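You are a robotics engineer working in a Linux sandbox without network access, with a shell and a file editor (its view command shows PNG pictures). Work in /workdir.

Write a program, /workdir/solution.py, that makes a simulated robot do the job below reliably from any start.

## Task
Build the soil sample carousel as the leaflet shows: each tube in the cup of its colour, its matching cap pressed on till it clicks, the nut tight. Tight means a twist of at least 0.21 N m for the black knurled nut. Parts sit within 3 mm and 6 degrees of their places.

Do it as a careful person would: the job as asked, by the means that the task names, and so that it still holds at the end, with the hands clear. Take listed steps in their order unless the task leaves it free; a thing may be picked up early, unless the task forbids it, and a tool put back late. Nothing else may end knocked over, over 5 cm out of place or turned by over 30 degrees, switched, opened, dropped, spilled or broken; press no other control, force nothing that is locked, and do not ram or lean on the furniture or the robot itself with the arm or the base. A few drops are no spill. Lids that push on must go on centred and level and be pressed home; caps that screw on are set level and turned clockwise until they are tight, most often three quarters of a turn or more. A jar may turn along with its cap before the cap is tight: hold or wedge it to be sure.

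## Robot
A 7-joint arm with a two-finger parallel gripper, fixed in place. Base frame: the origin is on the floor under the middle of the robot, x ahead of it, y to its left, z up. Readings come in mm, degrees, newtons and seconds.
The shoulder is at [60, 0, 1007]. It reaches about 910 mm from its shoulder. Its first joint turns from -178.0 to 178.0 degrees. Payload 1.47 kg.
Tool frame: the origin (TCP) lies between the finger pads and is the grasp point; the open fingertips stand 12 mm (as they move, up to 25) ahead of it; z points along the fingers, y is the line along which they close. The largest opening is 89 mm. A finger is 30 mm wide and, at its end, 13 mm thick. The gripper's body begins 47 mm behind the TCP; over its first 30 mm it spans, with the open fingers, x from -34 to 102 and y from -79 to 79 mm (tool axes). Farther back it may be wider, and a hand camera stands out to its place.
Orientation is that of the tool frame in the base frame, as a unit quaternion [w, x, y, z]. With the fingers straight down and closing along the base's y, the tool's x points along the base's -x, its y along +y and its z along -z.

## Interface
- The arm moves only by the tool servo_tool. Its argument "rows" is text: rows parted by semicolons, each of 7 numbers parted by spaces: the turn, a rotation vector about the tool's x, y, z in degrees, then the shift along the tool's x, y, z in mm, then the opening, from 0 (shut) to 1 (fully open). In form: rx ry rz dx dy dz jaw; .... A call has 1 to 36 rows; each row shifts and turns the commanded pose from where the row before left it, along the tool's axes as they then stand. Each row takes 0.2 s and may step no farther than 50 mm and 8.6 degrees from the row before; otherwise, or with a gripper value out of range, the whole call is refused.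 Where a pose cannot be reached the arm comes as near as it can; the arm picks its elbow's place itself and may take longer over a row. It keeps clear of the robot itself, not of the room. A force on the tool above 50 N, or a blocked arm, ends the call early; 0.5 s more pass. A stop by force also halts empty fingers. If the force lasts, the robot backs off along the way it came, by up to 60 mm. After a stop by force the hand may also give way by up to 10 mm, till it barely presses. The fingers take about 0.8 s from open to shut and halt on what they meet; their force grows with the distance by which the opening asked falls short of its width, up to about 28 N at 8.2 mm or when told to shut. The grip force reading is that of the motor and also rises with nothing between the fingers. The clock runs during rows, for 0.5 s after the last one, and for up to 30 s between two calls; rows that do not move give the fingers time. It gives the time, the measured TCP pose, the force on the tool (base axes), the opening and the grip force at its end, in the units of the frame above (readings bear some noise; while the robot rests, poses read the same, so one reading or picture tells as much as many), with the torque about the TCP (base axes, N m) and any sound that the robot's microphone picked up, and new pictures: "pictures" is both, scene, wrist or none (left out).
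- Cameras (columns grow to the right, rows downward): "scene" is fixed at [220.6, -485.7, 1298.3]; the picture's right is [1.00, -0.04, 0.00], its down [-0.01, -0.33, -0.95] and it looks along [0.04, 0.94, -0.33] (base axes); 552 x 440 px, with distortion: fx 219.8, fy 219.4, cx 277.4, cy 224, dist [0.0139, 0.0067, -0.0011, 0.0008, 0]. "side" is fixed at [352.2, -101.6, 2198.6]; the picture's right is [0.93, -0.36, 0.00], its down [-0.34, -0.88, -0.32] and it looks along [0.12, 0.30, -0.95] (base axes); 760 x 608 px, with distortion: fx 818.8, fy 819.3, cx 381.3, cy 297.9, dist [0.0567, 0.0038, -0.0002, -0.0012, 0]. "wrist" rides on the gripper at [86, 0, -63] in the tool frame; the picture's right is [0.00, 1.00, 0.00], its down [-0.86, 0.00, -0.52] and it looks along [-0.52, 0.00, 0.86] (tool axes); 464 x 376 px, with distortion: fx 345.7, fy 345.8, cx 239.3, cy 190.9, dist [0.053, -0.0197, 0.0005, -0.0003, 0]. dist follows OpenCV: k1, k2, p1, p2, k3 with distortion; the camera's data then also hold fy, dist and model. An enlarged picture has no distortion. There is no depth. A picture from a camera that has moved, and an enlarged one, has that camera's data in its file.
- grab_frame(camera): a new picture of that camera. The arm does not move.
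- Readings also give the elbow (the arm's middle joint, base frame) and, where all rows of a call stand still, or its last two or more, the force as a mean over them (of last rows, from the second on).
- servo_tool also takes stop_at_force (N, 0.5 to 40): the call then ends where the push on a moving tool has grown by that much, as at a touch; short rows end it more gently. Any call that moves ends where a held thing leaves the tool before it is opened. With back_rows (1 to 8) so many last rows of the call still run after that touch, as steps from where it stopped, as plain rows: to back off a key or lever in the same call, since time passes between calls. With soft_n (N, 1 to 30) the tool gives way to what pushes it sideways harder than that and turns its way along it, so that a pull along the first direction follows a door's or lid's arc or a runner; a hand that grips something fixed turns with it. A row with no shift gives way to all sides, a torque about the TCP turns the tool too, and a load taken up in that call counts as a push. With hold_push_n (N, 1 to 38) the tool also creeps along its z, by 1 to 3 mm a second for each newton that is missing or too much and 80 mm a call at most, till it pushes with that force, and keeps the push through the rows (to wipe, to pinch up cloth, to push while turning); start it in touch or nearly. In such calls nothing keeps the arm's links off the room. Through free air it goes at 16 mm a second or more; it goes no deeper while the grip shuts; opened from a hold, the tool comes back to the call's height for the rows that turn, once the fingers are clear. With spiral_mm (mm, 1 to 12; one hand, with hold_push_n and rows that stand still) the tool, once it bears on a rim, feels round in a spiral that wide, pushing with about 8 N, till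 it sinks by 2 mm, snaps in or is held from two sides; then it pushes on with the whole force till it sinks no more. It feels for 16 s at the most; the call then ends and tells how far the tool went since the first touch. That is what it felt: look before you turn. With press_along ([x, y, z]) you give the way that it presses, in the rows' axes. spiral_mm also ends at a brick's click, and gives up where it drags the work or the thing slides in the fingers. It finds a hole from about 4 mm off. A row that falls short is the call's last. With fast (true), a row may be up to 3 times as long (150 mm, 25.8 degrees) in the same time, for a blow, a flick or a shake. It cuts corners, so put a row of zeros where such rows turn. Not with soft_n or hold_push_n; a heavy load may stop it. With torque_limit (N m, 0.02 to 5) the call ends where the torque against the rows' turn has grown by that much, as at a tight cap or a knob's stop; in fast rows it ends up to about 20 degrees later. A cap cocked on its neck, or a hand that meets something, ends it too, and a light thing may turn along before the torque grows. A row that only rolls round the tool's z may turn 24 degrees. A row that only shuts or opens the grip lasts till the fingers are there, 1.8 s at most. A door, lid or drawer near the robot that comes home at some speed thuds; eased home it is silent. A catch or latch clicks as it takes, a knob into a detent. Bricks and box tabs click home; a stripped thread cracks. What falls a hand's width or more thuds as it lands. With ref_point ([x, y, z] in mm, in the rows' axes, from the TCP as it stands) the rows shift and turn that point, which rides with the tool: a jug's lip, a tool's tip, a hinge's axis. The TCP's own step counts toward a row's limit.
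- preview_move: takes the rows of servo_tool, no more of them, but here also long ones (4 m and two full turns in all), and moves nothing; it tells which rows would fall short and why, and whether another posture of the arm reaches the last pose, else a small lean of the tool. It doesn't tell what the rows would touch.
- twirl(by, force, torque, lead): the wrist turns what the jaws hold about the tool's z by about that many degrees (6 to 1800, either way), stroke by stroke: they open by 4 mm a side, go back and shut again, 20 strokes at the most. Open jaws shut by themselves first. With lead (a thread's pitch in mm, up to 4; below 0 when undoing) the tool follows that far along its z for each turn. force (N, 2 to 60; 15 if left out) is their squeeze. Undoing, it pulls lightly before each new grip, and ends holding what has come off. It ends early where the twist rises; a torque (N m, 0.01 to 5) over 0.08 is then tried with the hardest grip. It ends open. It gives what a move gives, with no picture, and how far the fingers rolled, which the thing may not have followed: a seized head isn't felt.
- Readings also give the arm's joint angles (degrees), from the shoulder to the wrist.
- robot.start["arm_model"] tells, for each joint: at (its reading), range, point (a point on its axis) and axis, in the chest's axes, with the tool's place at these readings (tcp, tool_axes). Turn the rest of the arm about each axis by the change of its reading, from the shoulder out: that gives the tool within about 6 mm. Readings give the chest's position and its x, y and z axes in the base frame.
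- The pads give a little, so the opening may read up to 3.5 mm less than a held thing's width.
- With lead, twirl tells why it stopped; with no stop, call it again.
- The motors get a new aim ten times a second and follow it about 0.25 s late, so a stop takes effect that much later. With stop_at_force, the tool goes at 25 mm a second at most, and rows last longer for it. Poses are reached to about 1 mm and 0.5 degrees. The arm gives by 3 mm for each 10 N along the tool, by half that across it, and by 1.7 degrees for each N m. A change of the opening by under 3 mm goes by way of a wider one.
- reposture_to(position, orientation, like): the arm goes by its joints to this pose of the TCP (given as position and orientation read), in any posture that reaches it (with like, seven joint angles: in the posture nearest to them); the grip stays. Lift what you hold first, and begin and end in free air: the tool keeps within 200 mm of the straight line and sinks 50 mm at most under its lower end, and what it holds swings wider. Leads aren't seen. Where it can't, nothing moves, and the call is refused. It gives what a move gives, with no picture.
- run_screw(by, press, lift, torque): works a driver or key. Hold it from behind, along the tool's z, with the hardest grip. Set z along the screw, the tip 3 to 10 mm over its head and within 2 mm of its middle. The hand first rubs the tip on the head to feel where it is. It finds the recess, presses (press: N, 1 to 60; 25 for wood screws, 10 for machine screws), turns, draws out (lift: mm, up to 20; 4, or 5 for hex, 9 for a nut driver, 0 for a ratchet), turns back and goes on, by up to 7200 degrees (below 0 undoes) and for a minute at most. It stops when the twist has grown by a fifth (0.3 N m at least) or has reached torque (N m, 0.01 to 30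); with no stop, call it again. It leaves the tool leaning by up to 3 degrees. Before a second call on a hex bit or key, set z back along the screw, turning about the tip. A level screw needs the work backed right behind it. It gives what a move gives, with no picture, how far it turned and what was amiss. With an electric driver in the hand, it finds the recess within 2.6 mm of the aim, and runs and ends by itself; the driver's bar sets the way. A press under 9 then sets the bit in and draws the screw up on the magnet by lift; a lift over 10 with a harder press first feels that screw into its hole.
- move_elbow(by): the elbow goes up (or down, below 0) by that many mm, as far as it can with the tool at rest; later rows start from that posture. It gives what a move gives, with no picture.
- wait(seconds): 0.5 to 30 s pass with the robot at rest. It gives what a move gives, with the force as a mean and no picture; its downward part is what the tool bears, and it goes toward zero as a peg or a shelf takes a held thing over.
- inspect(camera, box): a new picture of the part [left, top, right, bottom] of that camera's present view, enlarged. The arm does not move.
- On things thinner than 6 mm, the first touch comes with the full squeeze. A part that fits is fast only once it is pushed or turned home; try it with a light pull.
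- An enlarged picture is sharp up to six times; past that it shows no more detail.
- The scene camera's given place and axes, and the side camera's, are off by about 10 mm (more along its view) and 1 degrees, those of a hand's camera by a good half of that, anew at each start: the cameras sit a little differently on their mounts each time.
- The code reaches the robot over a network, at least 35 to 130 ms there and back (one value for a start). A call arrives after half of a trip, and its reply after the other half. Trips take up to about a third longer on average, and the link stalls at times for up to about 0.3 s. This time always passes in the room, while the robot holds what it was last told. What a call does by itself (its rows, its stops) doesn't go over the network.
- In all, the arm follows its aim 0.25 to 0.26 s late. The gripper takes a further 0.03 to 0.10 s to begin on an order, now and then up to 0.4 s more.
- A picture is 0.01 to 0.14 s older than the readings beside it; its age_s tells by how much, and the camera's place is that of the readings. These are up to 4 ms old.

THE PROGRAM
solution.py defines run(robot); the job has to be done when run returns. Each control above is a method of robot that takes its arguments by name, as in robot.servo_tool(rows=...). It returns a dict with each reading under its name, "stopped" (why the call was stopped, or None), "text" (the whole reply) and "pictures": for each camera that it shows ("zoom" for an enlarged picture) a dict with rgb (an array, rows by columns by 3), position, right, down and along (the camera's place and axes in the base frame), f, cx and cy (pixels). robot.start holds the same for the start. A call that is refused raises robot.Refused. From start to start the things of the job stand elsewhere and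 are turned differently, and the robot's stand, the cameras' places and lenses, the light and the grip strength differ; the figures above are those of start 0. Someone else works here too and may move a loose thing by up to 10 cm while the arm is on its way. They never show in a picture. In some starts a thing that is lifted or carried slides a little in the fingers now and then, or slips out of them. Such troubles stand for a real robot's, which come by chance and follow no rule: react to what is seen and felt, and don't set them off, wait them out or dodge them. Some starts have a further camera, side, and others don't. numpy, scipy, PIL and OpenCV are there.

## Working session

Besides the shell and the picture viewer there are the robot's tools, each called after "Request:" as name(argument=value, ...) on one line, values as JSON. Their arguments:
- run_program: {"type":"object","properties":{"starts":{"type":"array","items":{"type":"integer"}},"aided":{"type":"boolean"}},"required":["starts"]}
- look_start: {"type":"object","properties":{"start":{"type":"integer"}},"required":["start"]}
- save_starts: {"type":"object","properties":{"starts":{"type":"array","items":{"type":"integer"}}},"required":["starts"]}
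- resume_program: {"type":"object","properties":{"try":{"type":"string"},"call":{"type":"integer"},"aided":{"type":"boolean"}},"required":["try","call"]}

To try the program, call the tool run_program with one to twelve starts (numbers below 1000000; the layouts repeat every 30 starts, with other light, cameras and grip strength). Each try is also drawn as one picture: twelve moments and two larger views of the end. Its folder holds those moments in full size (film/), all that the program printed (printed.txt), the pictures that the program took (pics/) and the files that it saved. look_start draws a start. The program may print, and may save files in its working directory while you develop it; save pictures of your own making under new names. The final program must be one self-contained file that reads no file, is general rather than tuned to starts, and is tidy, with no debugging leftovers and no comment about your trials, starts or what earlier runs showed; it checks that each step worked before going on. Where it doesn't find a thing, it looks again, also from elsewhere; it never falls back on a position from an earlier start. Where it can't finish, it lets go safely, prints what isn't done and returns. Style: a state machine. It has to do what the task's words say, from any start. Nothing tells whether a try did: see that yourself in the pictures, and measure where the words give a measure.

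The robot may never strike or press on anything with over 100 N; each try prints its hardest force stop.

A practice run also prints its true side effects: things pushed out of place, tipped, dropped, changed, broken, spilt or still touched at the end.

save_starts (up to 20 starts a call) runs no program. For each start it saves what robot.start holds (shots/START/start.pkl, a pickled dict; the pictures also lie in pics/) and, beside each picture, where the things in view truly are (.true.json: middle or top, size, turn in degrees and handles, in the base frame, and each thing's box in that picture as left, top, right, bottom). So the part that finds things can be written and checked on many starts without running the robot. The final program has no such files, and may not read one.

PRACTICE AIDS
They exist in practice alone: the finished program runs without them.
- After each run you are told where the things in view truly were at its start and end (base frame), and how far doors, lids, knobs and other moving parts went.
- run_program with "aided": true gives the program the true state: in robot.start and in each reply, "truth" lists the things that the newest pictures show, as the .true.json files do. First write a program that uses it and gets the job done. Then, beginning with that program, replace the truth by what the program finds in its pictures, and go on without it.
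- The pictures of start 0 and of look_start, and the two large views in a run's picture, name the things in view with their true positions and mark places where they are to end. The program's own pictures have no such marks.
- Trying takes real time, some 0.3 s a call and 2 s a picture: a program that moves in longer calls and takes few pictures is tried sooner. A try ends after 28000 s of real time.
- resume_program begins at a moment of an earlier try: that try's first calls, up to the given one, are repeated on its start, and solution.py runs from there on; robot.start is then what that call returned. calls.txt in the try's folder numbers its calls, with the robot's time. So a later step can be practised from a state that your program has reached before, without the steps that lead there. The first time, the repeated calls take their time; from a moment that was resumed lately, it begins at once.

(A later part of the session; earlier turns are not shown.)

```bash
cd /workdir && cat dev/f_plan.py
```

```text
# ---------------------------------------------------------------------------------------------
# Planning. A hold is the pose of a part in the tool frame.
# ---------------------------------------------------------------------------------------------

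HAND_BOXES = np.array([[[-36, -56, -170], [36, 56, -47]],       # body
                       [[-10, -79, -90], [10, 79, -45]],        # knuckles
                       [[-58, -22, -115], [-34, 22, -78]],      # plug
                       [[68, -18, -100], [112, 18, -60]],       # camera
                       [[36, -15, -135], [90, 15, -90]],        # its stalk
                       [[-50, -50, -300], [50, 50, -170]]])     # wrist
PALM = 47.0
HOVER = 90.0
GRIP_PLAY = 10.0
HEADINGS = np.arange(0.0, 360.0, 10.0)
TILTS = (0, -10, 10, -20, 20, -27, 27, -34, -42, -50, -58)
ROOMY = 9.0


def hands_for(hold, origins, headings, slant=0.0):
    """The hand poses that put a held part's origin at a point, its axis at a slant to the vertical."""
    hands = np.zeros((len(headings), 5))
    hands[:, 3], hands[:, 4] = headings, wrap(np.degrees(np.arctan2(-hold[0, 2], -hold[2, 2])) + slant)
    hands[:, :3] = origins - tool_axes(hands) @ hold[:3, 3]
    return hands


def best_hold(shape, angle, tilts):
    """The hold, at an angle between part and fingers, whose pads cover most of the grip zone.

    At each of the tilts the pads stay off what the part rests on. None if they cover too little.
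    """
    tip, axes = fingertip(shape.grip_width), turn([0, 180.0 + angle, 0])
    axis, depths = axes[:, 2], np.linspace(0, shape.grip_depth, 16)
    zone = shape.height - depths if axis[2] <= 0 else shape.bodies[0, 4] + depths
    ends = np.mgrid[-14:14.1:2, 0:1, tip - 6:tip + 8:0.25].reshape(3, -1).T
    origins = ends - zone[-1] * axis
    lines = origins[:, None] + zone[:, None] * axis
    covered = np.minimum(15 - abs(lines[..., 0]), tip - lines[..., 2]).clip(0, 3).mean(1) * shape.grip_depth / 3
    for tilt in tilts:
        up = tool_axes([0, 0, 0, 0, tilt])[2]
        if abs(axis @ up) < 0.5:
            ground = lines.mean(1) @ up - shape.radius
        else:
            ground = origins @ up + min(0, shape.height * (axis @ up)) + shape.flange
        covered[tip * up[2] - 15 * abs(up[0]) < ground + 2.2] = 0
    best = np.argmax(covered + 0.15 * ends[:, 2] - 0.1 * abs(lines[..., 0].mean(1)))
    return frame(origins[best], axes) if covered[best] > 3 else None


def centred(hold):
    """A hold as it is once the fingers have shut: the part's axis lies midway between them."""
    axis = hold[:3, 2]
    pivot = hold[:3, 3] + axis * dot(axis, 18 * UP - hold[:3, 3])
    righting = Rotation.align_vectors([unit(axis * [1, 0, 1])], [axis])[0].as_matrix()
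    return frame(pivot * [1, 0, 1] - righting @ pivot, righting) @ hold


def slid_holds(shape, hold, view):
    """Of the ways in which a part may have slid and swung in the fingers, those a picture supports."""
    holds = [frame((x, 0, z + 18)) @ frame(rotation=turn([0, angle, 0])) @ frame(-18 * UP) @ hold
             for x, z, angle in product(range(-9, 10, 3), range(-6, 19, 2), range(-30, 31, 3))]
    support = pooled(edge_support, shape, view.tool @ np.array(holds), [view], 25)
    return [hold, *(holds[index] for index in np.argsort(-support)[:5])]


def uprights(slant):
    """The slants nearer to standing that a part can be given in one trip."""
    return [LYING, -LYING] if abs(slant) > 135 else [STANDING]


@dataclass
class Errand:
    """One trip with a part: to the carousel, or else to a spot on the table."""

    part: Thing
    pick: np.ndarray
    hold: np.ndarray
    merit: float
    slant: float = 0.0          # of the part when it is set down
    fitting: bool = False
    spot: np.ndarray = None
    heading: float = 0.0


class Planner:
    def __init__(self, arm, scene):
        self.arm, self.scene = arm, scene
        self.headroom = 22.0    # kept on the way across

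    def clearance(self, hands, opening, points, load=None):
        """For each hand pose, the least distance of hand, forearm and load from points and table."""
        boxes = np.vstack([HAND_BOXES, finger_boxes(opening)])
        if load is not None:
            boxes = np.vstack([boxes, [[load.min(0), load.max(0)]]])
        middles, halves = boxes.mean(1), np.ptp(boxes, axis=1) / 2
        _, _, wrists, forearms = posture(hands, self.arm.shoulder)
        points = points[norm(points - hands[:, :3].mean(0)) < norm(np.ptp(hands[:, :3], axis=0)) + 520]
        gaps = []
        for hand, axes, wrist, forearm in zip(hands, tool_axes(hands), wrists, forearms):
            lows = hand[2] + middles @ axes[2] - halves @ abs(axes[2])
            high = points[points[:, 2] > lows.min() - 45]
            local = (high - hand[:3]) @ axes
            local = local[(abs(local[:, 0]) < 160) & (abs(local[:, 1]) < 125)]
            local[:, 1] = abs(local[:, 1])
            near_hand = (abs(local[:, None] - middles) - halves).max(2).min(initial=45)
            links = wrist - np.outer((0, 80, 160), forearm)
            near_arm = norm(high[high[:, 2] > links[:, 2].min() - 105, None] - links).min(initial=105) - 60
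            gaps.append(min(near_hand, near_arm, lows[:len(HAND_BOXES)].min() - self.scene.table))
        return np.array(gaps)

    def fitness(self, hands, opening, points):
        """How freely the hand comes down to each pose from its hover; below zero it does not."""
        ease = np.minimum(self.arm.ease(hands), self.arm.ease(raised(hands, HOVER)))
        fitness = np.full(len(hands), -99.0)
        some = np.flatnonzero(ease > 0)
        if len(some):
            gaps = np.min([self.clearance(raised(hands[some], by), opening, points)
                           for by in (0, 0.3 * HOVER, 0.65 * HOVER, HOVER)], axis=0)
            fitness[some] = np.minimum(gaps, 15) * np.clip(0.8 + ease[some] / 200, 0, 1) - 1.5
        return fitness

    def route(self, goal, opening, part=None, hold=None):
        """The lowest clear way to a hand pose: up and across, and then down."""
        start, shoulder = self.arm.hand, self.arm.shoulder
        points = self.scene.obstacles(part)
        load = None if part is None else apply(hold, part.shape.hull)

        def unwound(hand):
            azimuth = bearing(hand[:3] - shoulder)
            return np.r_[hand[:3], azimuth + (hand[3] - azimuth) % 360, hand[4]]

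        def above(hand, z, inward):
            options = np.tile(raised(hand, z - hand[2]), (8, 1))
            options[:, :2] -= np.outer(inward + 25 * np.arange(8), unit((hand[:3] - shoulder)[:2]))
            return options[np.argmax(np.minimum(self.arm.ease(options), 0))]

        start, goal, options = unwound(start), unwound(np.array(goal, float)), []
        for inward, rise in product((0, 90), range(0, 330, 30)):
            first, last = (above(hand, max(start[2], goal[2]) + rise, inward) for hand in (start, goal))
            up, across, down = between(start, first, 30), between(first, last, 45), between(last, goal, 30)
            if self.arm.ease(np.vstack([up, across, down])).min() < min(-6, self.arm.ease(start) - 1):
                continue
            wide = self.clearance(np.vstack([first, across]), opening, points, load).min()
            narrow = self.clearance(np.vstack([up, down]), opening, points, load).min()
            options.append((min(wide - self.headroom, narrow - 2), min(wide, narrow), np.vstack([up, across]), down))
            if options[-1][0] >= 0:
                break
        _, gap, across, down = max(options, key=lambda option: option[0], default=(0, -99, 0, 0))
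        if gap < -3:
            raise Trouble("there is no clear way")
        return across, down

    def picks(self, part, pose, tilt, turns):
        """The ways to grip a part at a tilt, for each turn about the closing line that is to follow."""
        if 12 < lean_of(pose) < 168:
            foot = bearing(-pose[:3, 2])
            sides = [([foot], lean_of(pose)), ([foot + 180], -lean_of(pose))]
        else:
            sides = [(HEADINGS, posture_of(pose))]
        for headings, slant in sides:
            for goal in turns(slant):
                later = wrap(tilt - slant + goal)
                hold = best_hold(part.shape, tilt - slant, (tilt, later)) if -72 < later < 50 else None
                if hold is not None:
                    yield hands_for(hold, pose[:3, 3], headings, slant), goal

    def errands(self, part, pose, tilts, turns, points, direct=False):
        """The best errand for each tilt, as far as the pick goes; the best first."""
        found = []
        for tilt in tilts:
            for hands, slant in self.picks(part, pose, tilt, turns):
                merit = self.fitness(hands, part.shape.grip_width + GRIP_PLAY, points)
                holds = [np.linalg.inv(tool_frame(hand)) @ pose for hand in hands]
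                if direct and part.shape.symmetry:
                    berths = np.vstack([self.berths(part, hold) for hold in holds])
                    merit[(self.arm.ease(raised(berths, part.entry)) < 3) | (self.arm.ease(berths) < 8)] = -99
                for failed in part.failed_grasps:
                    merit *= 1 - 0.4 * (norm(wrap(hands[:, 3:] - failed[3:])) < 25) * (merit > 0)
                best = merit.argmax()
                found.append(Errand(part, hands[best], holds[best], merit[best], slant, direct))
        found = [errand for errand in found if errand.merit > 0]
        return sorted(found, key=lambda errand: 0.06 * abs(errand.pick[4]) - min(errand.merit, ROOMY))

    def direct(self, part, pose, points):
        """The grasp with which a standing part can go straight to its place: upright, if that reaches."""
        if lean_of(pose) > 12:
            return None
        for tilt in (0, -10, -20):
            hands = hands_for(best_hold(part.shape, tilt, [tilt]), self.scene.place_of(part)[:3, 3], HEADINGS)
            if (self.arm.ease(raised(hands, part.entry)) > 3).sum() > 8:
                break
        return next(iter(self.errands(part, pose, [tilt], lambda slant: [0], points, direct=True)), None)

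    def handy(self, part):
        """Whether a part can wait where it is: upright, and not to be hemmed in by the carousel."""
        if part.handy_at is not part.pose:
            if lean_of(part.pose) > 12 or part.pose[2, 3] > self.scene.table + 10:
                return False
            if norm(part.pose[:2, 3] - self.scene.spindle) < 250:
                errand = self.direct(part, part.pose, np.vstack([self.scene.clutter, self.scene.carousel(part)]))
                if errand is None or errand.merit < 4:
                    return False
        part.handy_at = part.pose
        return True

    def errand(self, part, shift):
        """What to do with a part next, if anything; with shift, it is to go to another spot."""
        points = self.scene.obstacles(part)
        if not shift and self.scene.over_place(part) and not part.on_spindle:
            points = self.scene.obstacles(part, self.scene.socket(part))
        direct = None if shift else self.direct(part, part.pose, points)
        if direct and (direct.merit > 3 or self.scene.over_place(part)):
            return direct
        for turns in (uprights, lambda slant: [90.0 * round(slant / 90)]):
            for errand in self.errands(part, part.pose, TILTS, turns, points)[:6]:
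                if direct and direct.merit > errand.merit - 1:
                    return direct
                if self.find_spot(errand):
                    return errand
        return direct

    def room_for(self, part):
        """An errand that moves away one of the neighbours of a part that cannot be taken."""
        def distance(other):
            return norm(other.pose[:2, 3] - part.pose[:2, 3]) - other.shape.radius

        for other in sorted((p for p in self.scene.loose if p is not part and p.pose is not None), key=distance):
            if distance(other) < 120:
                other.shunned.append((part.pose[:2, 3], 130 + other.shape.radius))
                errand = self.errand(other, shift=True)
                if errand:
                    return errand
        return None

    def next_errand(self):
        """First stands up and clears away what needs it; then takes the parts in their order."""
        first, *later = self.scene.loose
        awkward = [part for part in later if part.pose is not None and not self.handy(part)]
        for part in sorted(awkward, key=lambda part: (part.failures, -part.shape.middle(part.pose)[2])):
            errand = self.errand(part, shift=True)
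            if errand:
                return errand
        for part in awkward:
            in_the_way = norm(apply(part.pose, part.shape.hull)[:, :2] - self.scene.spindle).min() < 70
            if in_the_way and first.name == "cup plate" and part.kind == "tube":
                return self.room_for(part)
        return self.errand(first, shift=False) or self.room_for(first)

    def setting_down(self, errand, spot, headings):
        """The hand poses that set the part of an errand down about a spot."""
        shape, slant = errand.part.shape, np.radians(errand.slant)
        axes = UP * np.cos(slant) - towards(np.array(headings, float)) * np.sin(slant)
        rest = shape.radius if abs(errand.slant) == LYING else shape.height / 2
        origins = np.r_[spot, self.scene.table + rest] - axes * shape.height / 2
        return hands_for(errand.hold, origins, headings, errand.slant)

    def find_spot(self, errand):
        """Gives an errand a free spot on the table from which the part is easy to take again."""
        part, scene = errand.part, self.scene
        extent = max(part.shape.radius, part.shape.height / 2 * (abs(errand.slant) == LYING))
        points = np.vstack([scene.obstacles(part), scene.carousel()])
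        spots, room = scene.floor_space[:, :2], scene.floor_space[:, 2] - extent
        gap = cKDTree(points[:, :2]).query(spots)[0] - extent
        reach = norm(spots - scene.shoulder[:2])
        merit = (np.minimum(gap, 50) + 0.5 * np.minimum(room, 60) - 0.06 * norm(spots - errand.pick[:2])
                 - 0.3 * np.maximum(reach - 620, 0) - 0.3 * np.maximum(400 - reach, 0))
        merit[(gap < 8) | (room < 5) | (reach > 700) | (norm(spots - scene.spindle) < 140)] = -np.inf
        for spot, radius in part.shunned:
            merit[norm(spots - spot) < radius] = -np.inf
        options = []
        while len(options) < 10 and np.isfinite(merit.max(initial=-np.inf)):
            spot = spots[merit.argmax()]
            merit[norm(spots - spot) < 50] = -np.inf
            hands = self.setting_down(errand, spot, HEADINGS)
            fitness = self.fitness(hands, part.shape.grip_width + GRIP_PLAY, scene.obstacles(part))
            best, further = fitness.argmax(), ROOMY
            pose = tool_frame(hands[best]) @ errand.hold
            if errand.slant == STANDING and fitness[best] > 0:
                again = self.direct(part, pose, points)
                further = again.merit - 3 if again else -99
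            elif fitness[best] > 0:
                again = self.errands(part, pose, TILTS, uprights, points)
                further = max((option.merit for option in again), default=0.1)
            options.append((min(fitness[best], further), spot, hands[best, 3]))
            if options[-1][0] >= ROOMY - 1:
                break
        fitness, errand.spot, errand.heading = max(options, key=lambda option: option[0], default=(0, None, 0))
        return fitness > 0

    def berths(self, part, hold, place=None):
        """The hand poses that put a held part in its place on the carousel."""
        place = self.scene.place_of(part) if place is None else place
        headings = HEADINGS
        if part.shape.symmetry:
            headings = [yaw_of(place) - yaw_of(tool_frame(hands_for(hold, 0, [0])[0]) @ hold)]
        return hands_for(hold, place[:3, 3], headings)

    def berth(self, part, hold):
        """The best of the berths: in reach, clear of the rest, and with the place in the camera's sight."""
        hands = self.berths(part, hold)
        if len(hands) == 1:
            return hands[0]
        ease = self.arm.ease(raised(hands, part.entry))
        merit = np.minimum(ease, 40) - 200 * (ease < 0) - 0.03 * abs(wrap(hands[:, 3] - self.arm.hand[3]))
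        if not part.on_spindle:
            outward = bearing(self.scene.place_of(part)[:2, 3] - self.scene.spindle)
            merit -= 30 * (abs(wrap(hands[:, 3] - outward)) < 35)
            points = self.scene.obstacles(part, self.scene.socket(part))
            merit += 5 * np.minimum(12, self.clearance(hands, part.shape.grip_width + GRIP_PLAY, points))
        return hands[merit.argmax()]

    def vantages(self, camera, point, distance, count):
        """Hand poses in free air from which the camera looks at a point from different sides."""
        hands = np.array([camera.hand_facing(point, distance * farther, heading, tilt) for farther in (1, 1.3)
                          for tilt in (0, -15, -55) for heading in HEADINGS[::2]])
        hands = hands[self.arm.ease(hands) > 8]
        hands = hands[self.clearance(hands, FULL_OPENING, self.scene.obstacles()) > 30] if len(hands) else hands
        looks = tool_axes(hands) @ camera.mount[:3, 2]
        merit = -0.002 * norm(hands[:, :3] - point) - 0.001 * abs(wrap(hands[:, 3] - self.arm.hand[3]))
        merit -= 0.4 * behind(hands[:, :3] + tool_axes(hands) @ camera.mount[:3, 3], point + 20 * UP,
                              [(self.scene.base.shape, self.scene.base.pose)])
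        chosen = []
        while len(chosen) < min(count, len(hands)):
            chosen.append(merit.argmax())
            merit -= np.maximum(0.6 - norm(looks - looks[chosen[-1]]), 0) * 2
        return hands[chosen]
```

Request:
run_program(starts=[2,3,5,6,9,11,13,14,15,16,17,18], aided=true)

```text
start 2: the program ran to its end; ended at 915 s after 603 calls; force stops 0; side effects: none; picture: runs/016_start2/film.png
truly, at the start (base frame, mm): brass collar middle [599.0, 186.0, 744.0], turned -72.0 degrees; white cup plate middle [368.0, 629.0, 762.0], turned -69.0 degrees; grey guide plate middle [708.0, 275.0, 761.0], turned 54.0 degrees; orange star keeper middle [770.0, 64.0, 750.0], turned 77.0 degrees; red sample tube middle [486.0, 347.0, 783.0], turned 166.0 degrees; yellow sample tube middle [612.0, 388.0, 783.0], turned 27.0 degrees; green sample tube middle [330.0, 475.0, 777.0], turned 75.0 degrees; blue sample tube middle [221.0, 700.0, 777.0], turned 165.0 degrees; purple sample tube middle [375.0, 286.0, 777.0], turned 23.0 degrees; red tube cap middle [426.0, 227.0, 747.0], turned -141.0 degrees; yellow tube cap middle [541.0, 156.0, 747.0], turned 50.0 degrees; green tube cap middle [557.0, 236.0, 747.0], turned -96.0 degrees; blue tube cap middle [660.0, 122.0, 747.0], turned -43.0 degrees; purple tube cap middle [457.0, 459.0, 747.0], turned -132.0 degrees; black knurled nut middle [561.0, 498.0, 750.0], turned -60.0 degrees
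truly, at the end (base frame, mm): brass collar middle [537.0, 368.0, 796.0], turned -74.0 degrees; white cup plate middle [537.0, 368.0, 823.0], turned -45.0 degrees; grey guide plate middle [537.0, 368.0, 866.0], turned -45.0 degrees; orange star keeper middle [770.0, 64.0, 750.0], turned 77.0 degrees; red sample tube middle [505.0, 335.0, 842.0], turned 27.0 degrees; yellow sample tube middle [557.0, 327.0, 842.0], turned -75.0 degrees; green sample tube middle [583.0, 375.0, 842.0], turned 44.0 degrees; blue sample tube middle [545.0, 414.0, 842.0], turned 157.0 degrees; purple sample tube middle [496.0, 388.0, 842.0], turned -96.0 degrees; red tube cap middle [426.0, 227.0, 747.0], turned -141.0 degrees; yellow tube cap middle [557.0, 327.0, 879.0], turned 102.0 degrees; green tube cap middle [583.0, 375.0, 879.0], turned -5.0 degrees; blue tube cap middle [677.0, 161.0, 747.0], turned -13.0 degrees; purple tube cap middle [232.0, 612.0, 747.0], turned -178.0 degrees; black knurled nut middle [561.0, 498.0, 750.0], turned -60.0 degrees
carry: the blue cap slipped out of the fingers
approach: the blue cap is not where it was
approach: the blue cap is not where it was
approach: the blue cap is not where it was
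giving up: the blue cap has been tried too often
Not done: blue cap, purple cap, red cap, star, nut

start 3: the program ran to its end; ended at 1166 s after 619 calls; force stops 0; side effects: none; picture: runs/016_start3/film.png
truly, at the start (base frame, mm): brass collar middle [374.0, 349.0, 744.0], turned -162.0 degrees; white cup plate middle [388.0, 552.0, 762.0], turned -40.0 degrees; grey guide plate middle [678.0, 334.0, 761.0], turned 167.0 degrees; orange star keeper middle [725.0, 99.0, 750.0], turned 57.0 degrees; red sample tube middle [469.0, 354.0, 783.0], turned 36.0 degrees; yellow sample tube middle [350.0, 672.0, 777.0], turned 2.0 degrees; green sample tube middle [276.0, 680.0, 777.0], turned 83.0 degrees; blue sample tube middle [330.0, 463.0, 777.0], turned -122.0 degrees; purple sample tube middle [301.0, 619.0, 777.0], turned -106.0 degrees; red tube cap middle [525.0, 240.0, 747.0], turned 38.0 degrees; yellow tube cap middle [443.0, 246.0, 747.0], turned -161.0 degrees; green tube cap middle [825.0, 271.0, 747.0], turned 26.0 degrees; blue tube cap middle [559.0, 107.0, 747.0], turned 15.0 degrees; purple tube cap middle [642.0, 181.0, 747.0], turned 7.0 degrees; black knurled nut middle [526.0, 512.0, 750.0], turned 160.0 degrees
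truly, at the end (base frame, mm): brass collar middle [502.0, 403.0, 796.0], turned 157.0 degrees; white cup plate middle [502.0, 403.0, 823.0], turned -46.0 degrees; grey guide plate middle [502.0, 403.0, 866.0], turned -45.0 degrees; orange star keeper middle [499.0, 400.0, 897.0], turned -45.0 degrees; red sample tube middle [469.0, 371.0, 842.0], turned 14.0 degrees; yellow sample tube middle [523.0, 362.0, 842.0], turned -121.0 degrees; green sample tube middle [548.0, 410.0, 842.0], turned 2.0 degrees; blue sample tube middle [510.0, 449.0, 842.0], turned 139.0 degrees; purple sample tube middle [461.0, 424.0, 842.0], turned -135.0 degrees; red tube cap middle [469.0, 371.0, 879.0], turned 148.0 degrees; yellow tube cap middle [523.0, 362.0, 879.0], turned -124.0 degrees; green tube cap middle [548.0, 410.0, 879.0], turned -156.0 degrees; blue tube cap middle [510.0, 449.0, 879.0], turned 75.0 degrees; purple tube cap middle [461.0, 424.0, 879.0], turned 117.0 degrees; black knurled nut middle [502.0, 403.0, 917.0], turned 31.0 degrees; carousel leaflet middle [661.0, 647.0, 873.0], turned -43.0 degrees
insert: the blue cap stops 7 mm short of its place
The carousel is built.

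start 5: the program ran to its end; ended at 1135 s after 649 calls; force stops 0; side effects: none; picture: runs/016_start5/film.png
truly, at the start (base frame, mm): brass collar middle [576.0, 269.0, 744.0], turned -5.0 degrees; white cup plate middle [312.0, 681.0, 762.0], turned 142.0 degrees; grey guide plate middle [634.0, 397.0, 761.0], turned -66.0 degrees; orange star keeper middle [759.0, 213.0, 750.0], turned 122.0 degrees; red sample tube middle [353.0, 367.0, 777.0], turned 104.0 degrees; yellow sample tube middle [531.0, 311.0, 777.0], turned -5.0 degrees; green sample tube middle [283.0, 392.0, 777.0], turned -167.0 degrees; blue sample tube middle [172.0, 766.0, 777.0], turned 152.0 degrees; purple sample tube middle [79.0, 576.0, 777.0], turned 31.0 degrees; red tube cap middle [430.0, 618.0, 747.0], turned 80.0 degrees; yellow tube cap middle [525.0, 589.0, 747.0], turned 45.0 degrees; green tube cap middle [646.0, 133.0, 747.0], turned -93.0 degrees; blue tube cap middle [554.0, 181.0, 747.0], turned -7.0 degrees; purple tube cap middle [319.0, 432.0, 747.0], turned -147.0 degrees; black knurled nut middle [328.0, 528.0, 750.0], turned 76.0 degrees
truly, at the end (base frame, mm): brass collar middle [431.0, 474.0, 796.0], turned 0.0 degrees; white cup plate middle [432.0, 474.0, 823.0], turned -45.0 degrees; grey guide plate middle [432.0, 474.0, 866.0], turned -46.0 degrees; orange star keeper middle [428.0, 471.0, 897.0], turned -45.0 degrees; red sample tube middle [399.0, 442.0, 842.0], turned 104.0 degrees; yellow sample tube middle [452.0, 433.0, 842.0], turned 13.0 degrees; green sample tube middle [477.0, 480.0, 842.0], turned 162.0 degrees; blue sample tube middle [440.0, 519.0, 842.0], turned -48.0 degrees; purple sample tube middle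 [390.0, 495.0, 842.0], turned 3.0 degrees; red tube cap middle [399.0, 442.0, 879.0], turned 49.0 degrees; yellow tube cap middle [452.0, 433.0, 879.0], turned -46.0 degrees; green tube cap middle [477.0, 480.0, 879.0], turned 25.0 degrees; blue tube cap middle [440.0, 519.0, 879.0], turned 42.0 degrees; purple tube cap middle [390.0, 495.0, 879.0], turned -177.0 degrees; black knurled nut middle [431.0, 474.0, 917.0], turned 49.0 degrees; carousel leaflet middle [647.0, 677.0, 873.0], turned -44.0 degrees
The carousel is built.

start 6: the program ran to its end; ended at 1179 s after 731 calls; force stops 0; side effects: none; picture: runs/016_start6/film.png
truly, at the start (base frame, mm): brass collar middle [623.0, 17.0, 744.0], turned -58.0 degrees; white cup plate middle [316.0, 510.0, 762.0], turned -46.0 degrees; grey guide plate middle [621.0, 287.0, 761.0], turned -51.0 degrees; orange star keeper middle [660.0, 112.0, 750.0], turned -60.0 degrees; red sample tube middle [348.0, 329.0, 753.0], turned -134.0 degrees; yellow sample tube middle [454.0, 521.0, 777.0], turned 29.0 degrees; green sample tube middle [363.0, 383.0, 777.0], turned 75.0 degrees; blue sample tube middle [351.0, 660.0, 777.0], turned -61.0 degrees; purple sample tube middle [413.0, 298.0, 777.0], turned 147.0 degrees; red tube cap middle [515.0, 113.0, 747.0], turned 13.0 degrees; yellow tube cap middle [459.0, 228.0, 747.0], turned 51.0 degrees; green tube cap middle [734.0, 191.0, 747.0], turned 95.0 degrees; blue tube cap middle [377.0, 243.0, 747.0], turned -7.0 degrees; purple tube cap middle [514.0, 248.0, 747.0], turned -48.0 degrees; black knurled nut middle [505.0, 473.0, 750.0], turned 149.0 degrees
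truly, at the end (base frame, mm): brass collar middle [467.0, 368.0, 796.0], turned -7.0 degrees; white cup plate middle [467.0, 368.0, 823.0], turned -44.0 degrees; grey guide plate middle [467.0, 368.0, 866.0], turned -44.0 degrees; orange star keeper middle [464.0, 364.0, 897.0], turned -47.0 degrees; red sample tube middle [435.0, 334.0, 842.0], turned -35.0 degrees; yellow sample tube middle [488.0, 327.0, 842.0], turned 28.0 degrees; green sample tube middle [513.0, 375.0, 842.0], turned 46.0 degrees; blue sample tube middle [474.0, 413.0, 842.0], turned 147.0 degrees; purple sample tube middle [425.0, 388.0, 842.0], turned 28.0 degrees; red tube cap middle [435.0, 334.0, 879.0], turned -147.0 degrees; yellow tube cap middle [488.0, 327.0, 879.0], turned 74.0 degrees; green tube cap middle [513.0, 375.0, 879.0], turned -135.0 degrees; blue tube cap middle [474.0, 413.0, 879.0], turned -67.0 degrees; purple tube cap middle [425.0, 388.0, 879.0], turned 133.0 degrees; black knurled nut middle [467.0, 368.0, 921.0], turned 17.0 degrees; carousel leaflet middle [697.0, 550.0, 873.0], turned -29.0 degrees
approach: a move ended early (None)
approach: a move ended early (None)
approach: a move ended early (None)
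grasp: the fingers did not close on the yellow cap
tighten: a move ended early (None)
recover: a move ended early (None)
recover: a move ended early (None)
recover: a move ended early (None)
recover: a move ended early (None)
recover: a move ended early (None)
search: a move ended early (None)
search: a move ended early (None)
search: a move ended early (None)
search: a move ended early (None)
search: a move ended early (None)
search: a move ended early (None)
search: a move ended early (None)
search: a move ended early (None)
search: a move ended early (None)
search: a move ended early (None)
search: a move ended early (None)
search: a move ended early (None)
search: a move ended early (None)
search: a move ended early (None)
search: a move ended early (None)
search: a move ended early (None)
search: a move ended early (None)
search: a move ended early (None)
search: a move ended early (None)
search: a move ended early (None)
search: a move ended early (None)
search: a move ended early (None)
search: a move ended early (None)
search: a move ended early (None)
search: a move ended early (None)
search: a move ended early (None)
search: a move ended early (None)
search: a move ended early (None)
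search: a move ended early (None)
search: a move ended early (None)
search: a move ended early (None)
giving up: too much has gone wrong
Not done: nut

start 9: the program ran to its end; ended at 1131 s after 629 calls; force stops 0; side effects: none; picture: runs/016_start9/film.png
truly, at the start (base frame, mm): brass collar middle [534.0, 283.0, 744.0], turned 17.0 degrees; white cup plate middle [418.0, 564.0, 762.0], turned -71.0 degrees; grey guide plate middle [700.0, 290.0, 761.0], turned -37.0 degrees; orange star keeper middle [826.0, 181.0, 750.0], turned -90.0 degrees; red sample tube middle [221.0, 487.0, 777.0], turned 50.0 degrees; yellow sample tube middle [598.0, 336.0, 783.0], turned -126.0 degrees; green sample tube middle [268.0, 644.0, 777.0], turned 163.0 degrees; blue sample tube middle [386.0, 316.0, 777.0], turned 117.0 degrees; purple sample tube middle [467.0, 273.0, 777.0], turned -93.0 degrees; red tube cap middle [510.0, 212.0, 747.0], turned -19.0 degrees; yellow tube cap middle [467.0, 441.0, 747.0], turned -145.0 degrees; green tube cap middle [748.0, 21.0, 747.0], turned 91.0 degrees; blue tube cap middle [436.0, 354.0, 747.0], turned 4.0 degrees; purple tube cap middle [663.0, 169.0, 747.0], turned -132.0 degrees; black knurled nut middle [600.0, 146.0, 750.0], turned -107.0 degrees
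truly, at the end (base frame, mm): brass collar middle [573.0, 403.0, 796.0], turned 5.0 degrees; white cup plate middle [573.0, 403.0, 823.0], turned -44.0 degrees; grey guide plate middle [573.0, 403.0, 866.0], turned -44.0 degrees; orange star keeper middle [569.0, 400.0, 897.0], turned -45.0 degrees; red sample tube middle [540.0, 370.0, 842.0], turned -30.0 degrees; yellow sample tube middle [594.0, 362.0, 842.0], turned -158.0 degrees; green sample tube middle [618.0, 411.0, 842.0], turned 83.0 degrees; blue sample tube middle [580.0, 448.0, 842.0], turned -82.0 degrees; purple sample tube middle [531.0, 423.0, 842.0], turned 145.0 degrees; red tube cap middle [540.0, 370.0, 879.0], turned 171.0 degrees; yellow tube cap middle [594.0, 362.0, 879.0], turned 15.0 degrees; green tube cap middle [618.0, 411.0, 879.0], turned 171.0 degrees; blue tube cap middle [580.0, 448.0, 879.0], turned -14.0 degrees; purple tube cap middle [531.0, 423.0, 879.0], turned -94.0 degrees; black knurled nut middle [573.0, 403.0, 917.0], turned -109.0 degrees; carousel leaflet middle [827.0, 578.0, 873.0], turned -36.0 degrees
grasp: the cup plate slipped out of the fingers
carry: the purple cap slipped out of the fingers
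The carousel is built.

start 11: the program ran to its end; ended at 1170 s after 643 calls; force stops 0; side effects: none; picture: runs/016_start11/film.png
truly, at the start (base frame, mm): brass collar middle [741.0, -102.0, 744.0], turned -53.0 degrees; white cup plate middle [667.0, 125.0, 762.0], turned -88.0 degrees; grey guide plate middle [671.0, -253.0, 761.0], turned -88.0 degrees; orange star keeper middle [598.0, -435.0, 750.0], turned 17.0 degrees; red sample tube middle [570.0, 20.0, 777.0], turned -58.0 degrees; yellow sample tube middle [669.0, 283.0, 777.0], turned -92.0 degrees; green sample tube middle [758.0, 248.0, 777.0], turned -22.0 degrees; blue sample tube middle [709.0, -194.0, 758.0], turned -158.0 degrees; purple sample tube middle [596.0, -46.0, 783.0], turned -21.0 degrees; red tube cap middle [482.0, -427.0, 747.0], turned -48.0 degrees; yellow tube cap middle [478.0, -232.0, 747.0], turned -179.0 degrees; green tube cap middle [562.0, -264.0, 747.0], turned 83.0 degrees; blue tube cap middle [739.0, -14.0, 747.0], turned -153.0 degrees; purple tube cap middle [471.0, -25.0, 747.0], turned -68.0 degrees; black knurled nut middle [537.0, -144.0, 750.0], turned -86.0 degrees
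truly, at the end (base frame, mm): brass collar middle [640.0, -70.0, 796.0], turned -34.0 degrees; white cup plate middle [640.0, -70.0, 823.0], turned -89.0 degrees; grey guide plate middle [640.0, -70.0, 866.0], turned -90.0 degrees; orange star keeper middle [636.0, -70.0, 897.0], turned -90.0 degrees; red sample tube middle [594.0, -70.0, 842.0], turned -127.0 degrees; yellow sample tube middle [627.0, -114.0, 842.0], turned -109.0 degrees; green sample tube middle [677.0, -97.0, 842.0], turned -61.0 degrees; blue sample tube middle [678.0, -43.0, 842.0], turned -134.0 degrees; purple sample tube middle [625.0, -27.0, 842.0], turned -41.0 degrees; red tube cap middle [594.0, -70.0, 879.0], turned 162.0 degrees; yellow tube cap middle [627.0, -114.0, 879.0], turned -127.0 degrees; green tube cap middle [677.0, -97.0, 879.0], turned -126.0 degrees; blue tube cap middle [678.0, -43.0, 879.0], turned -53.0 degrees; purple tube cap middle [625.0, -27.0, 879.0], turned 44.0 degrees; black knurled nut middle [640.0, -70.0, 917.0], turned -81.0 degrees; carousel leaflet middle [924.0, -177.0, 873.0], turned -104.0 degrees
The carousel is built.

start 13: the program ran to its end; ended at 1538 s after 931 calls; force stops 0; side effects: none; picture: runs/016_start13/film.png
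truly, at the start (base frame, mm): brass collar middle [648.0, -122.0, 744.0], turned -21.0 degrees; white cup plate middle [616.0, 168.0, 762.0], turned 28.0 degrees; grey guide plate middle [602.0, -312.0, 761.0], turned -87.0 degrees; orange star keeper middle [456.0, -452.0, 750.0], turned 87.0 degrees; red sample tube middle [480.0, 144.0, 777.0], turned -156.0 degrees; yellow sample tube middle [595.0, -242.0, 758.0], turned -171.0 degrees; green sample tube middle [542.0, 40.0, 777.0], turned -3.0 degrees; blue sample tube middle [441.0, -253.0, 777.0], turned 25.0 degrees; purple sample tube middle [608.0, 26.0, 777.0], turned -24.0 degrees; red tube cap middle [449.0, -19.0, 747.0], turned -110.0 degrees; yellow tube cap middle [501.0, -354.0, 747.0], turned 83.0 degrees; green tube cap middle [404.0, -183.0, 747.0], turned -33.0 degrees; blue tube cap middle [408.0, -115.0, 747.0], turned 106.0 degrees; purple tube cap middle [421.0, -324.0, 747.0], turned 129.0 degrees; black knurled nut middle [667.0, -194.0, 750.0], turned -146.0 degrees
truly, at the end (base frame, mm): brass collar middle [540.0, -120.0, 796.0], turned -85.0 degrees; white cup plate middle [540.0, -120.0, 823.0], turned -90.0 degrees; grey guide plate middle [540.0, -120.0, 866.0], turned -90.0 degrees; orange star keeper middle [535.0, -120.0, 897.0], turned -90.0 degrees; red sample tube middle [494.0, -119.0, 842.0], turned -176.0 degrees; yellow sample tube middle [525.0, -164.0, 842.0], turned 145.0 degrees; green sample tube middle [577.0, -147.0, 842.0], turned 90.0 degrees; blue sample tube middle [577.0, -94.0, 842.0], turned -127.0 degrees; purple sample tube middle [525.0, -75.0, 842.0], turned -54.0 degrees; red tube cap middle [494.0, -119.0, 879.0], turned 149.0 degrees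; yellow tube cap middle [525.0, -164.0, 879.0], turned 132.0 degrees; green tube cap middle [577.0, -147.0, 879.0], turned 105.0 degrees; blue tube cap middle [577.0, -94.0, 879.0], turned -35.0 degrees; purple tube cap middle [525.0, -75.0, 879.0], turned -92.0 degrees; black knurled nut middle [540.0, -120.0, 917.0], turned 174.0 degrees; carousel leaflet middle [845.0, -207.0, 873.0], turned -102.0 degrees
set_down: the yellow tube slipped out of the fingers
set_down: the spot is not free
set_down: the spot is not free
set_down: the spot is not free
set_down: the spot is not free
set_down: the spot is not free
set_down: the spot is not free
set_down: the spot is not free
set_down: the spot is not free
set_down: the spot is not free
set_down: the yellow tube slipped out of the fingers
grasp: the yellow tube slipped out of the fingers
grasp: the fingers did not close on the yellow tube
grasp: the collar slipped out of the fingers
carry: the collar slipped out of the fingers
search: a move ended early (None)
carry: the green tube slipped out of the fingers
align: the nut does not show well between the fingers
The carousel is built.

start 14: the program ran to its end; ended at 1035 s after 594 calls; force stops 0; side effects: none; picture: runs/016_start14/film.png
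truly, at the start (base frame, mm): brass collar middle [647.0, 186.0, 744.0], turned -78.0 degrees; white cup plate middle [164.0, 638.0, 762.0], turned -170.0 degrees; grey guide plate middle [545.0, 272.0, 761.0], turned -30.0 degrees; orange star keeper middle [651.0, 33.0, 750.0], turned -128.0 degrees; red sample tube middle [275.0, 265.0, 777.0], turned 162.0 degrees; yellow sample tube middle [520.0, 129.0, 777.0], turned 31.0 degrees; green sample tube middle [47.0, 703.0, 777.0], turned 156.0 degrees; blue sample tube middle [252.0, 524.0, 777.0], turned 8.0 degrees; purple sample tube middle [273.0, 458.0, 777.0], turned 55.0 degrees; red tube cap middle [340.0, 494.0, 747.0], turned -92.0 degrees; yellow tube cap middle [459.0, 461.0, 747.0], turned -60.0 degrees; green tube cap middle [298.0, 342.0, 747.0], turned -165.0 degrees; blue tube cap middle [252.0, 382.0, 747.0], turned 88.0 degrees; purple tube cap middle [374.0, 236.0, 747.0], turned -7.0 degrees; black knurled nut middle [450.0, 165.0, 750.0], turned 110.0 degrees
truly, at the end (base frame, mm): brass collar middle [396.0, 368.0, 796.0], turned -50.0 degrees; white cup plate middle [396.0, 368.0, 823.0], turned -44.0 degrees; grey guide plate middle [396.0, 368.0, 866.0], turned -44.0 degrees; orange star keeper middle [393.0, 364.0, 897.0], turned -45.0 degrees; red sample tube middle [364.0, 335.0, 842.0], turned 153.0 degrees; yellow sample tube middle [418.0, 327.0, 842.0], turned 83.0 degrees; green sample tube middle [442.0, 376.0, 842.0], turned -113.0 degrees; blue sample tube middle [403.0, 413.0, 842.0], turned 139.0 degrees; purple sample tube middle [355.0, 388.0, 842.0], turned 27.0 degrees; red tube cap middle [364.0, 335.0, 879.0], turned -112.0 degrees; yellow tube cap middle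 [418.0, 327.0, 879.0], turned -67.0 degrees; green tube cap middle [442.0, 376.0, 879.0], turned -5.0 degrees; blue tube cap middle [403.0, 413.0, 879.0], turned 178.0 degrees; purple tube cap middle [355.0, 388.0, 879.0], turned -106.0 degrees; black knurled nut middle [396.0, 368.0, 917.0], turned 129.0 degrees; carousel leaflet middle [660.0, 490.0, 873.0], turned -53.0 degrees
The carousel is built.

start 15: the program ran to its end; ended at 962 s after 646 calls; force stops 0; side effects: none; picture: runs/016_start15/film.png
truly, at the start (base frame, mm): brass collar middle [305.0, 492.0, 744.0], turned -140.0 degrees; white cup plate middle [360.0, 591.0, 762.0], turned 120.0 degrees; grey guide plate middle [658.0, 304.0, 761.0], turned -45.0 degrees; orange star keeper middle [721.0, 99.0, 750.0], turned -169.0 degrees; red sample tube middle [97.0, 639.0, 777.0], turned -9.0 degrees; yellow sample tube middle [420.0, 391.0, 783.0], turned -85.0 degrees; green sample tube middle [188.0, 727.0, 777.0], turned -41.0 degrees; blue sample tube middle [452.0, 288.0, 753.0], turned -46.0 degrees; purple sample tube middle [255.0, 372.0, 777.0], turned -36.0 degrees; red tube cap middle [400.0, 302.0, 747.0], turned -105.0 degrees; yellow tube cap middle [555.0, 177.0, 747.0], turned 129.0 degrees; green tube cap middle [842.0, 300.0, 747.0], turned -90.0 degrees; blue tube cap middle [328.0, 319.0, 747.0], turned 8.0 degrees; purple tube cap middle [423.0, 482.0, 747.0], turned -102.0 degrees; black knurled nut middle [475.0, 242.0, 750.0], turned -122.0 degrees
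truly, at the end (base frame, mm): brass collar middle [502.0, 403.0, 797.0], turned -142.0 degrees; white cup plate middle [502.0, 403.0, 823.0], turned -46.0 degrees; grey guide plate middle [502.0, 403.0, 866.0], turned -45.0 degrees; orange star keeper middle [721.0, 99.0, 750.0], turned -169.0 degrees; red sample tube middle [97.0, 639.0, 777.0], turned -9.0 degrees; yellow sample tube middle [522.0, 363.0, 842.0], turned -112.0 degrees; green sample tube middle [547.0, 410.0, 842.0], turned 178.0 degrees; blue sample tube middle [452.0, 288.0, 753.0], turned -46.0 degrees; purple sample tube middle [255.0, 372.0, 777.0], turned -36.0 degrees; red tube cap middle [321.0, 531.0, 747.0], turned -45.0 degrees; yellow tube cap middle [555.0, 177.0, 747.0], turned 129.0 degrees; green tube cap middle [842.0, 300.0, 747.0], turned -90.0 degrees; blue tube cap middle [328.0, 319.0, 747.0], turned 8.0 degrees; purple tube cap middle [377.0, 468.0, 747.0], turned 67.0 degrees; black knurled nut middle [608.0, 243.0, 750.0], turned -172.0 degrees
there is no way to go on with the blue tube
there is no way to go on with the blue tube
survey: there is no clear way
there is no way to go on with the blue tube
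survey: there is no clear way
there is no way to go on with the blue tube
survey: there is no clear way
giving up: a part cannot be found or taken
Not done: blue tube, purple tube, red tube, yellow cap, green cap, blue cap, purple cap, red cap, star, nut

start 16: the program ran to its end; ended at 1462 s after 846 calls; force stops 0; side effects: none; picture: runs/016_start16/film.png
truly, at the start (base frame, mm): brass collar middle [626.0, 79.0, 744.0], turned -113.0 degrees; white cup plate middle [487.0, 286.0, 762.0], turned -85.0 degrees; grey guide plate middle [507.0, -96.0, 761.0], turned 89.0 degrees; orange star keeper middle [455.0, -270.0, 750.0], turned -131.0 degrees; red sample tube middle [398.0, 563.0, 777.0], turned -174.0 degrees; yellow sample tube middle [315.0, 206.0, 777.0], turned -15.0 degrees; green sample tube middle [513.0, 427.0, 777.0], turned 73.0 degrees; blue sample tube middle [292.0, 499.0, 753.0], turned -173.0 degrees; purple sample tube middle [295.0, 428.0, 777.0], turned 104.0 degrees; red tube cap middle [417.0, 172.0, 747.0], turned 21.0 degrees; yellow tube cap middle [367.0, 74.0, 747.0], turned -109.0 degrees; green tube cap middle [345.0, -97.0, 747.0], turned -103.0 degrees; blue tube cap middle [443.0, 392.0, 747.0], turned 169.0 degrees; purple tube cap middle [294.0, 45.0, 747.0], turned -25.0 degrees; black knurled nut middle [336.0, -180.0, 750.0], turned 6.0 degrees
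truly, at the end (base frame, mm): brass collar middle [490.0, 80.0, 796.0], turned -104.0 degrees; white cup plate middle [490.0, 80.0, 823.0], turned -91.0 degrees; grey guide plate middle [490.0, 80.0, 866.0], turned -91.0 degrees; orange star keeper middle [485.0, 80.0, 897.0], turned -90.0 degrees; red sample tube middle [443.0, 81.0, 842.0], turned -176.0 degrees; yellow sample tube middle [475.0, 36.0, 842.0], turned -7.0 degrees; green sample tube middle [527.0, 52.0, 842.0], turned 104.0 degrees; blue sample tube middle [527.0, 106.0, 842.0], turned -94.0 degrees; purple sample tube middle [477.0, 123.0, 842.0], turned -87.0 degrees; red tube cap middle [443.0, 81.0, 879.0], turned 1.0 degrees; yellow tube cap middle [475.0, 36.0, 879.0], turned 147.0 degrees; green tube cap middle [527.0, 52.0, 879.0], turned 68.0 degrees; blue tube cap middle [527.0, 106.0, 879.0], turned 148.0 degrees; purple tube cap middle [477.0, 123.0, 879.0], turned 156.0 degrees; black knurled nut middle [490.0, 80.0, 917.0], turned 170.0 degrees; carousel leaflet middle [805.0, 79.0, 873.0], turned -85.0 degrees
approach: the purple tube is not where it was
there is no way to go on with the blue tube
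insert: the purple cap stops 9 mm short of its place
tighten: a move ended early (None)
The carousel is built.

start 17: the program ran to its end; ended at 994 s after 560 calls; force stops 0; side effects: none; picture: runs/016_start17/film.png
truly, at the start (base frame, mm): brass collar middle [670.0, -205.0, 744.0], turned 69.0 degrees; white cup plate middle [639.0, 111.0, 762.0], turned -67.0 degrees; grey guide plate middle [634.0, -331.0, 761.0], turned 177.0 degrees; orange star keeper middle [440.0, -454.0, 750.0], turned -106.0 degrees; red sample tube middle [348.0, 259.0, 777.0], turned -155.0 degrees; yellow sample tube middle [384.0, -160.0, 777.0], turned -176.0 degrees; green sample tube middle [520.0, 270.0, 777.0], turned 136.0 degrees; blue sample tube middle [636.0, -135.0, 777.0], turned -175.0 degrees; purple sample tube middle [393.0, -100.0, 777.0], turned -56.0 degrees; red tube cap middle [481.0, -335.0, 747.0], turned -25.0 degrees; yellow tube cap middle [417.0, -306.0, 747.0], turned 164.0 degrees; green tube cap middle [693.0, -451.0, 747.0], turned 151.0 degrees; blue tube cap middle [687.0, -94.0, 747.0], turned -63.0 degrees; purple tube cap middle [504.0, -231.0, 747.0], turned -75.0 degrees; black knurled nut middle [358.0, -258.0, 750.0], turned -52.0 degrees
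truly, at the end (base frame, mm): brass collar middle [540.0, -120.0, 796.0], turned 73.0 degrees; white cup plate middle [540.0, -120.0, 823.0], turned -90.0 degrees; grey guide plate middle [540.0, -120.0, 866.0], turned -90.0 degrees; orange star keeper middle [536.0, -120.0, 897.0], turned -90.0 degrees; red sample tube middle [494.0, -120.0, 842.0], turned -106.0 degrees; yellow sample tube middle [526.0, -164.0, 842.0], turned -148.0 degrees; green sample tube middle [577.0, -147.0, 842.0], turned 148.0 degrees; blue sample tube middle [578.0, -93.0, 842.0], turned -153.0 degrees; purple sample tube middle [526.0, -76.0, 842.0], turned -146.0 degrees; red tube cap middle [494.0, -120.0, 879.0], turned 5.0 degrees; yellow tube cap middle [526.0, -164.0, 879.0], turned -136.0 degrees; green tube cap middle [577.0, -147.0, 879.0], turned -148.0 degrees; blue tube cap middle [578.0, -93.0, 879.0], turned -42.0 degrees; purple tube cap middle [526.0, -76.0, 879.0], turned -54.0 degrees; black knurled nut middle [540.0, -120.0, 917.0], turned -18.0 degrees; carousel leaflet middle [844.0, -38.0, 873.0], turned -92.0 degrees
The carousel is built.

start 18: the program ran to its end; ended at 1487 s after 974 calls; force stops 0; side effects: none; picture: runs/016_start18/film.png
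truly, at the start (base frame, mm): brass collar middle [558.0, 251.0, 744.0], turned 44.0 degrees; white cup plate middle [364.0, 618.0, 762.0], turned 136.0 degrees; grey guide plate middle [655.0, 353.0, 761.0], turned 88.0 degrees; orange star keeper middle [825.0, 217.0, 750.0], turned 136.0 degrees; red sample tube middle [349.0, 480.0, 753.0], turned -32.0 degrees; yellow sample tube middle [450.0, 503.0, 777.0], turned -88.0 degrees; green sample tube middle [257.0, 580.0, 777.0], turned 0.0 degrees; blue sample tube middle [286.0, 533.0, 777.0], turned -26.0 degrees; purple sample tube middle [563.0, 558.0, 777.0], turned 68.0 degrees; red tube cap middle [464.0, 233.0, 747.0], turned 133.0 degrees; yellow tube cap middle [537.0, 495.0, 747.0], turned 129.0 degrees; green tube cap middle [614.0, 155.0, 747.0], turned 180.0 degrees; blue tube cap middle [374.0, 336.0, 747.0], turned 69.0 degrees; purple tube cap middle [413.0, 460.0, 747.0], turned 152.0 degrees; black knurled nut middle [724.0, 178.0, 750.0], turned 104.0 degrees
truly, at the end (base frame, mm): brass collar middle [502.0, 403.0, 796.0], turned 62.0 degrees; white cup plate middle [502.0, 403.0, 823.0], turned -45.0 degrees; grey guide plate middle [502.0, 403.0, 866.0], turned -45.0 degrees; orange star keeper middle [825.0, 217.0, 750.0], turned 136.0 degrees; red sample tube middle [470.0, 371.0, 842.0], turned 38.0 degrees; yellow sample tube middle [522.0, 362.0, 842.0], turned -120.0 degrees; green sample tube middle [547.0, 409.0, 842.0], turned 52.0 degrees; blue sample tube middle [509.0, 447.0, 842.0], turned -123.0 degrees; purple sample tube middle [461.0, 423.0, 842.0], turned 165.0 degrees; red tube cap middle [464.0, 233.0, 747.0], turned 133.0 degrees; yellow tube cap middle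 [522.0, 362.0, 879.0], turned 38.0 degrees; green tube cap middle [547.0, 409.0, 879.0], turned -62.0 degrees; blue tube cap middle [509.0, 447.0, 879.0], turned 73.0 degrees; purple tube cap middle [364.0, 382.0, 747.0], turned 144.0 degrees; black knurled nut middle [724.0, 178.0, 750.0], turned 104.0 degrees; carousel leaflet middle [750.0, 601.0, 873.0], turned -36.0 degrees
there is no way to go on with the red tube
there is no way to go on with the red tube
survey: there is no clear way
there is no way to go on with the red tube
survey: there is no clear way
grasp: the red tube slipped out of the fingers
carry: the purple cap slipped out of the fingers
the nut is no longer where it was
giving up: the purple cap has been tried too often
Not done: purple cap, red cap, star, nut
```

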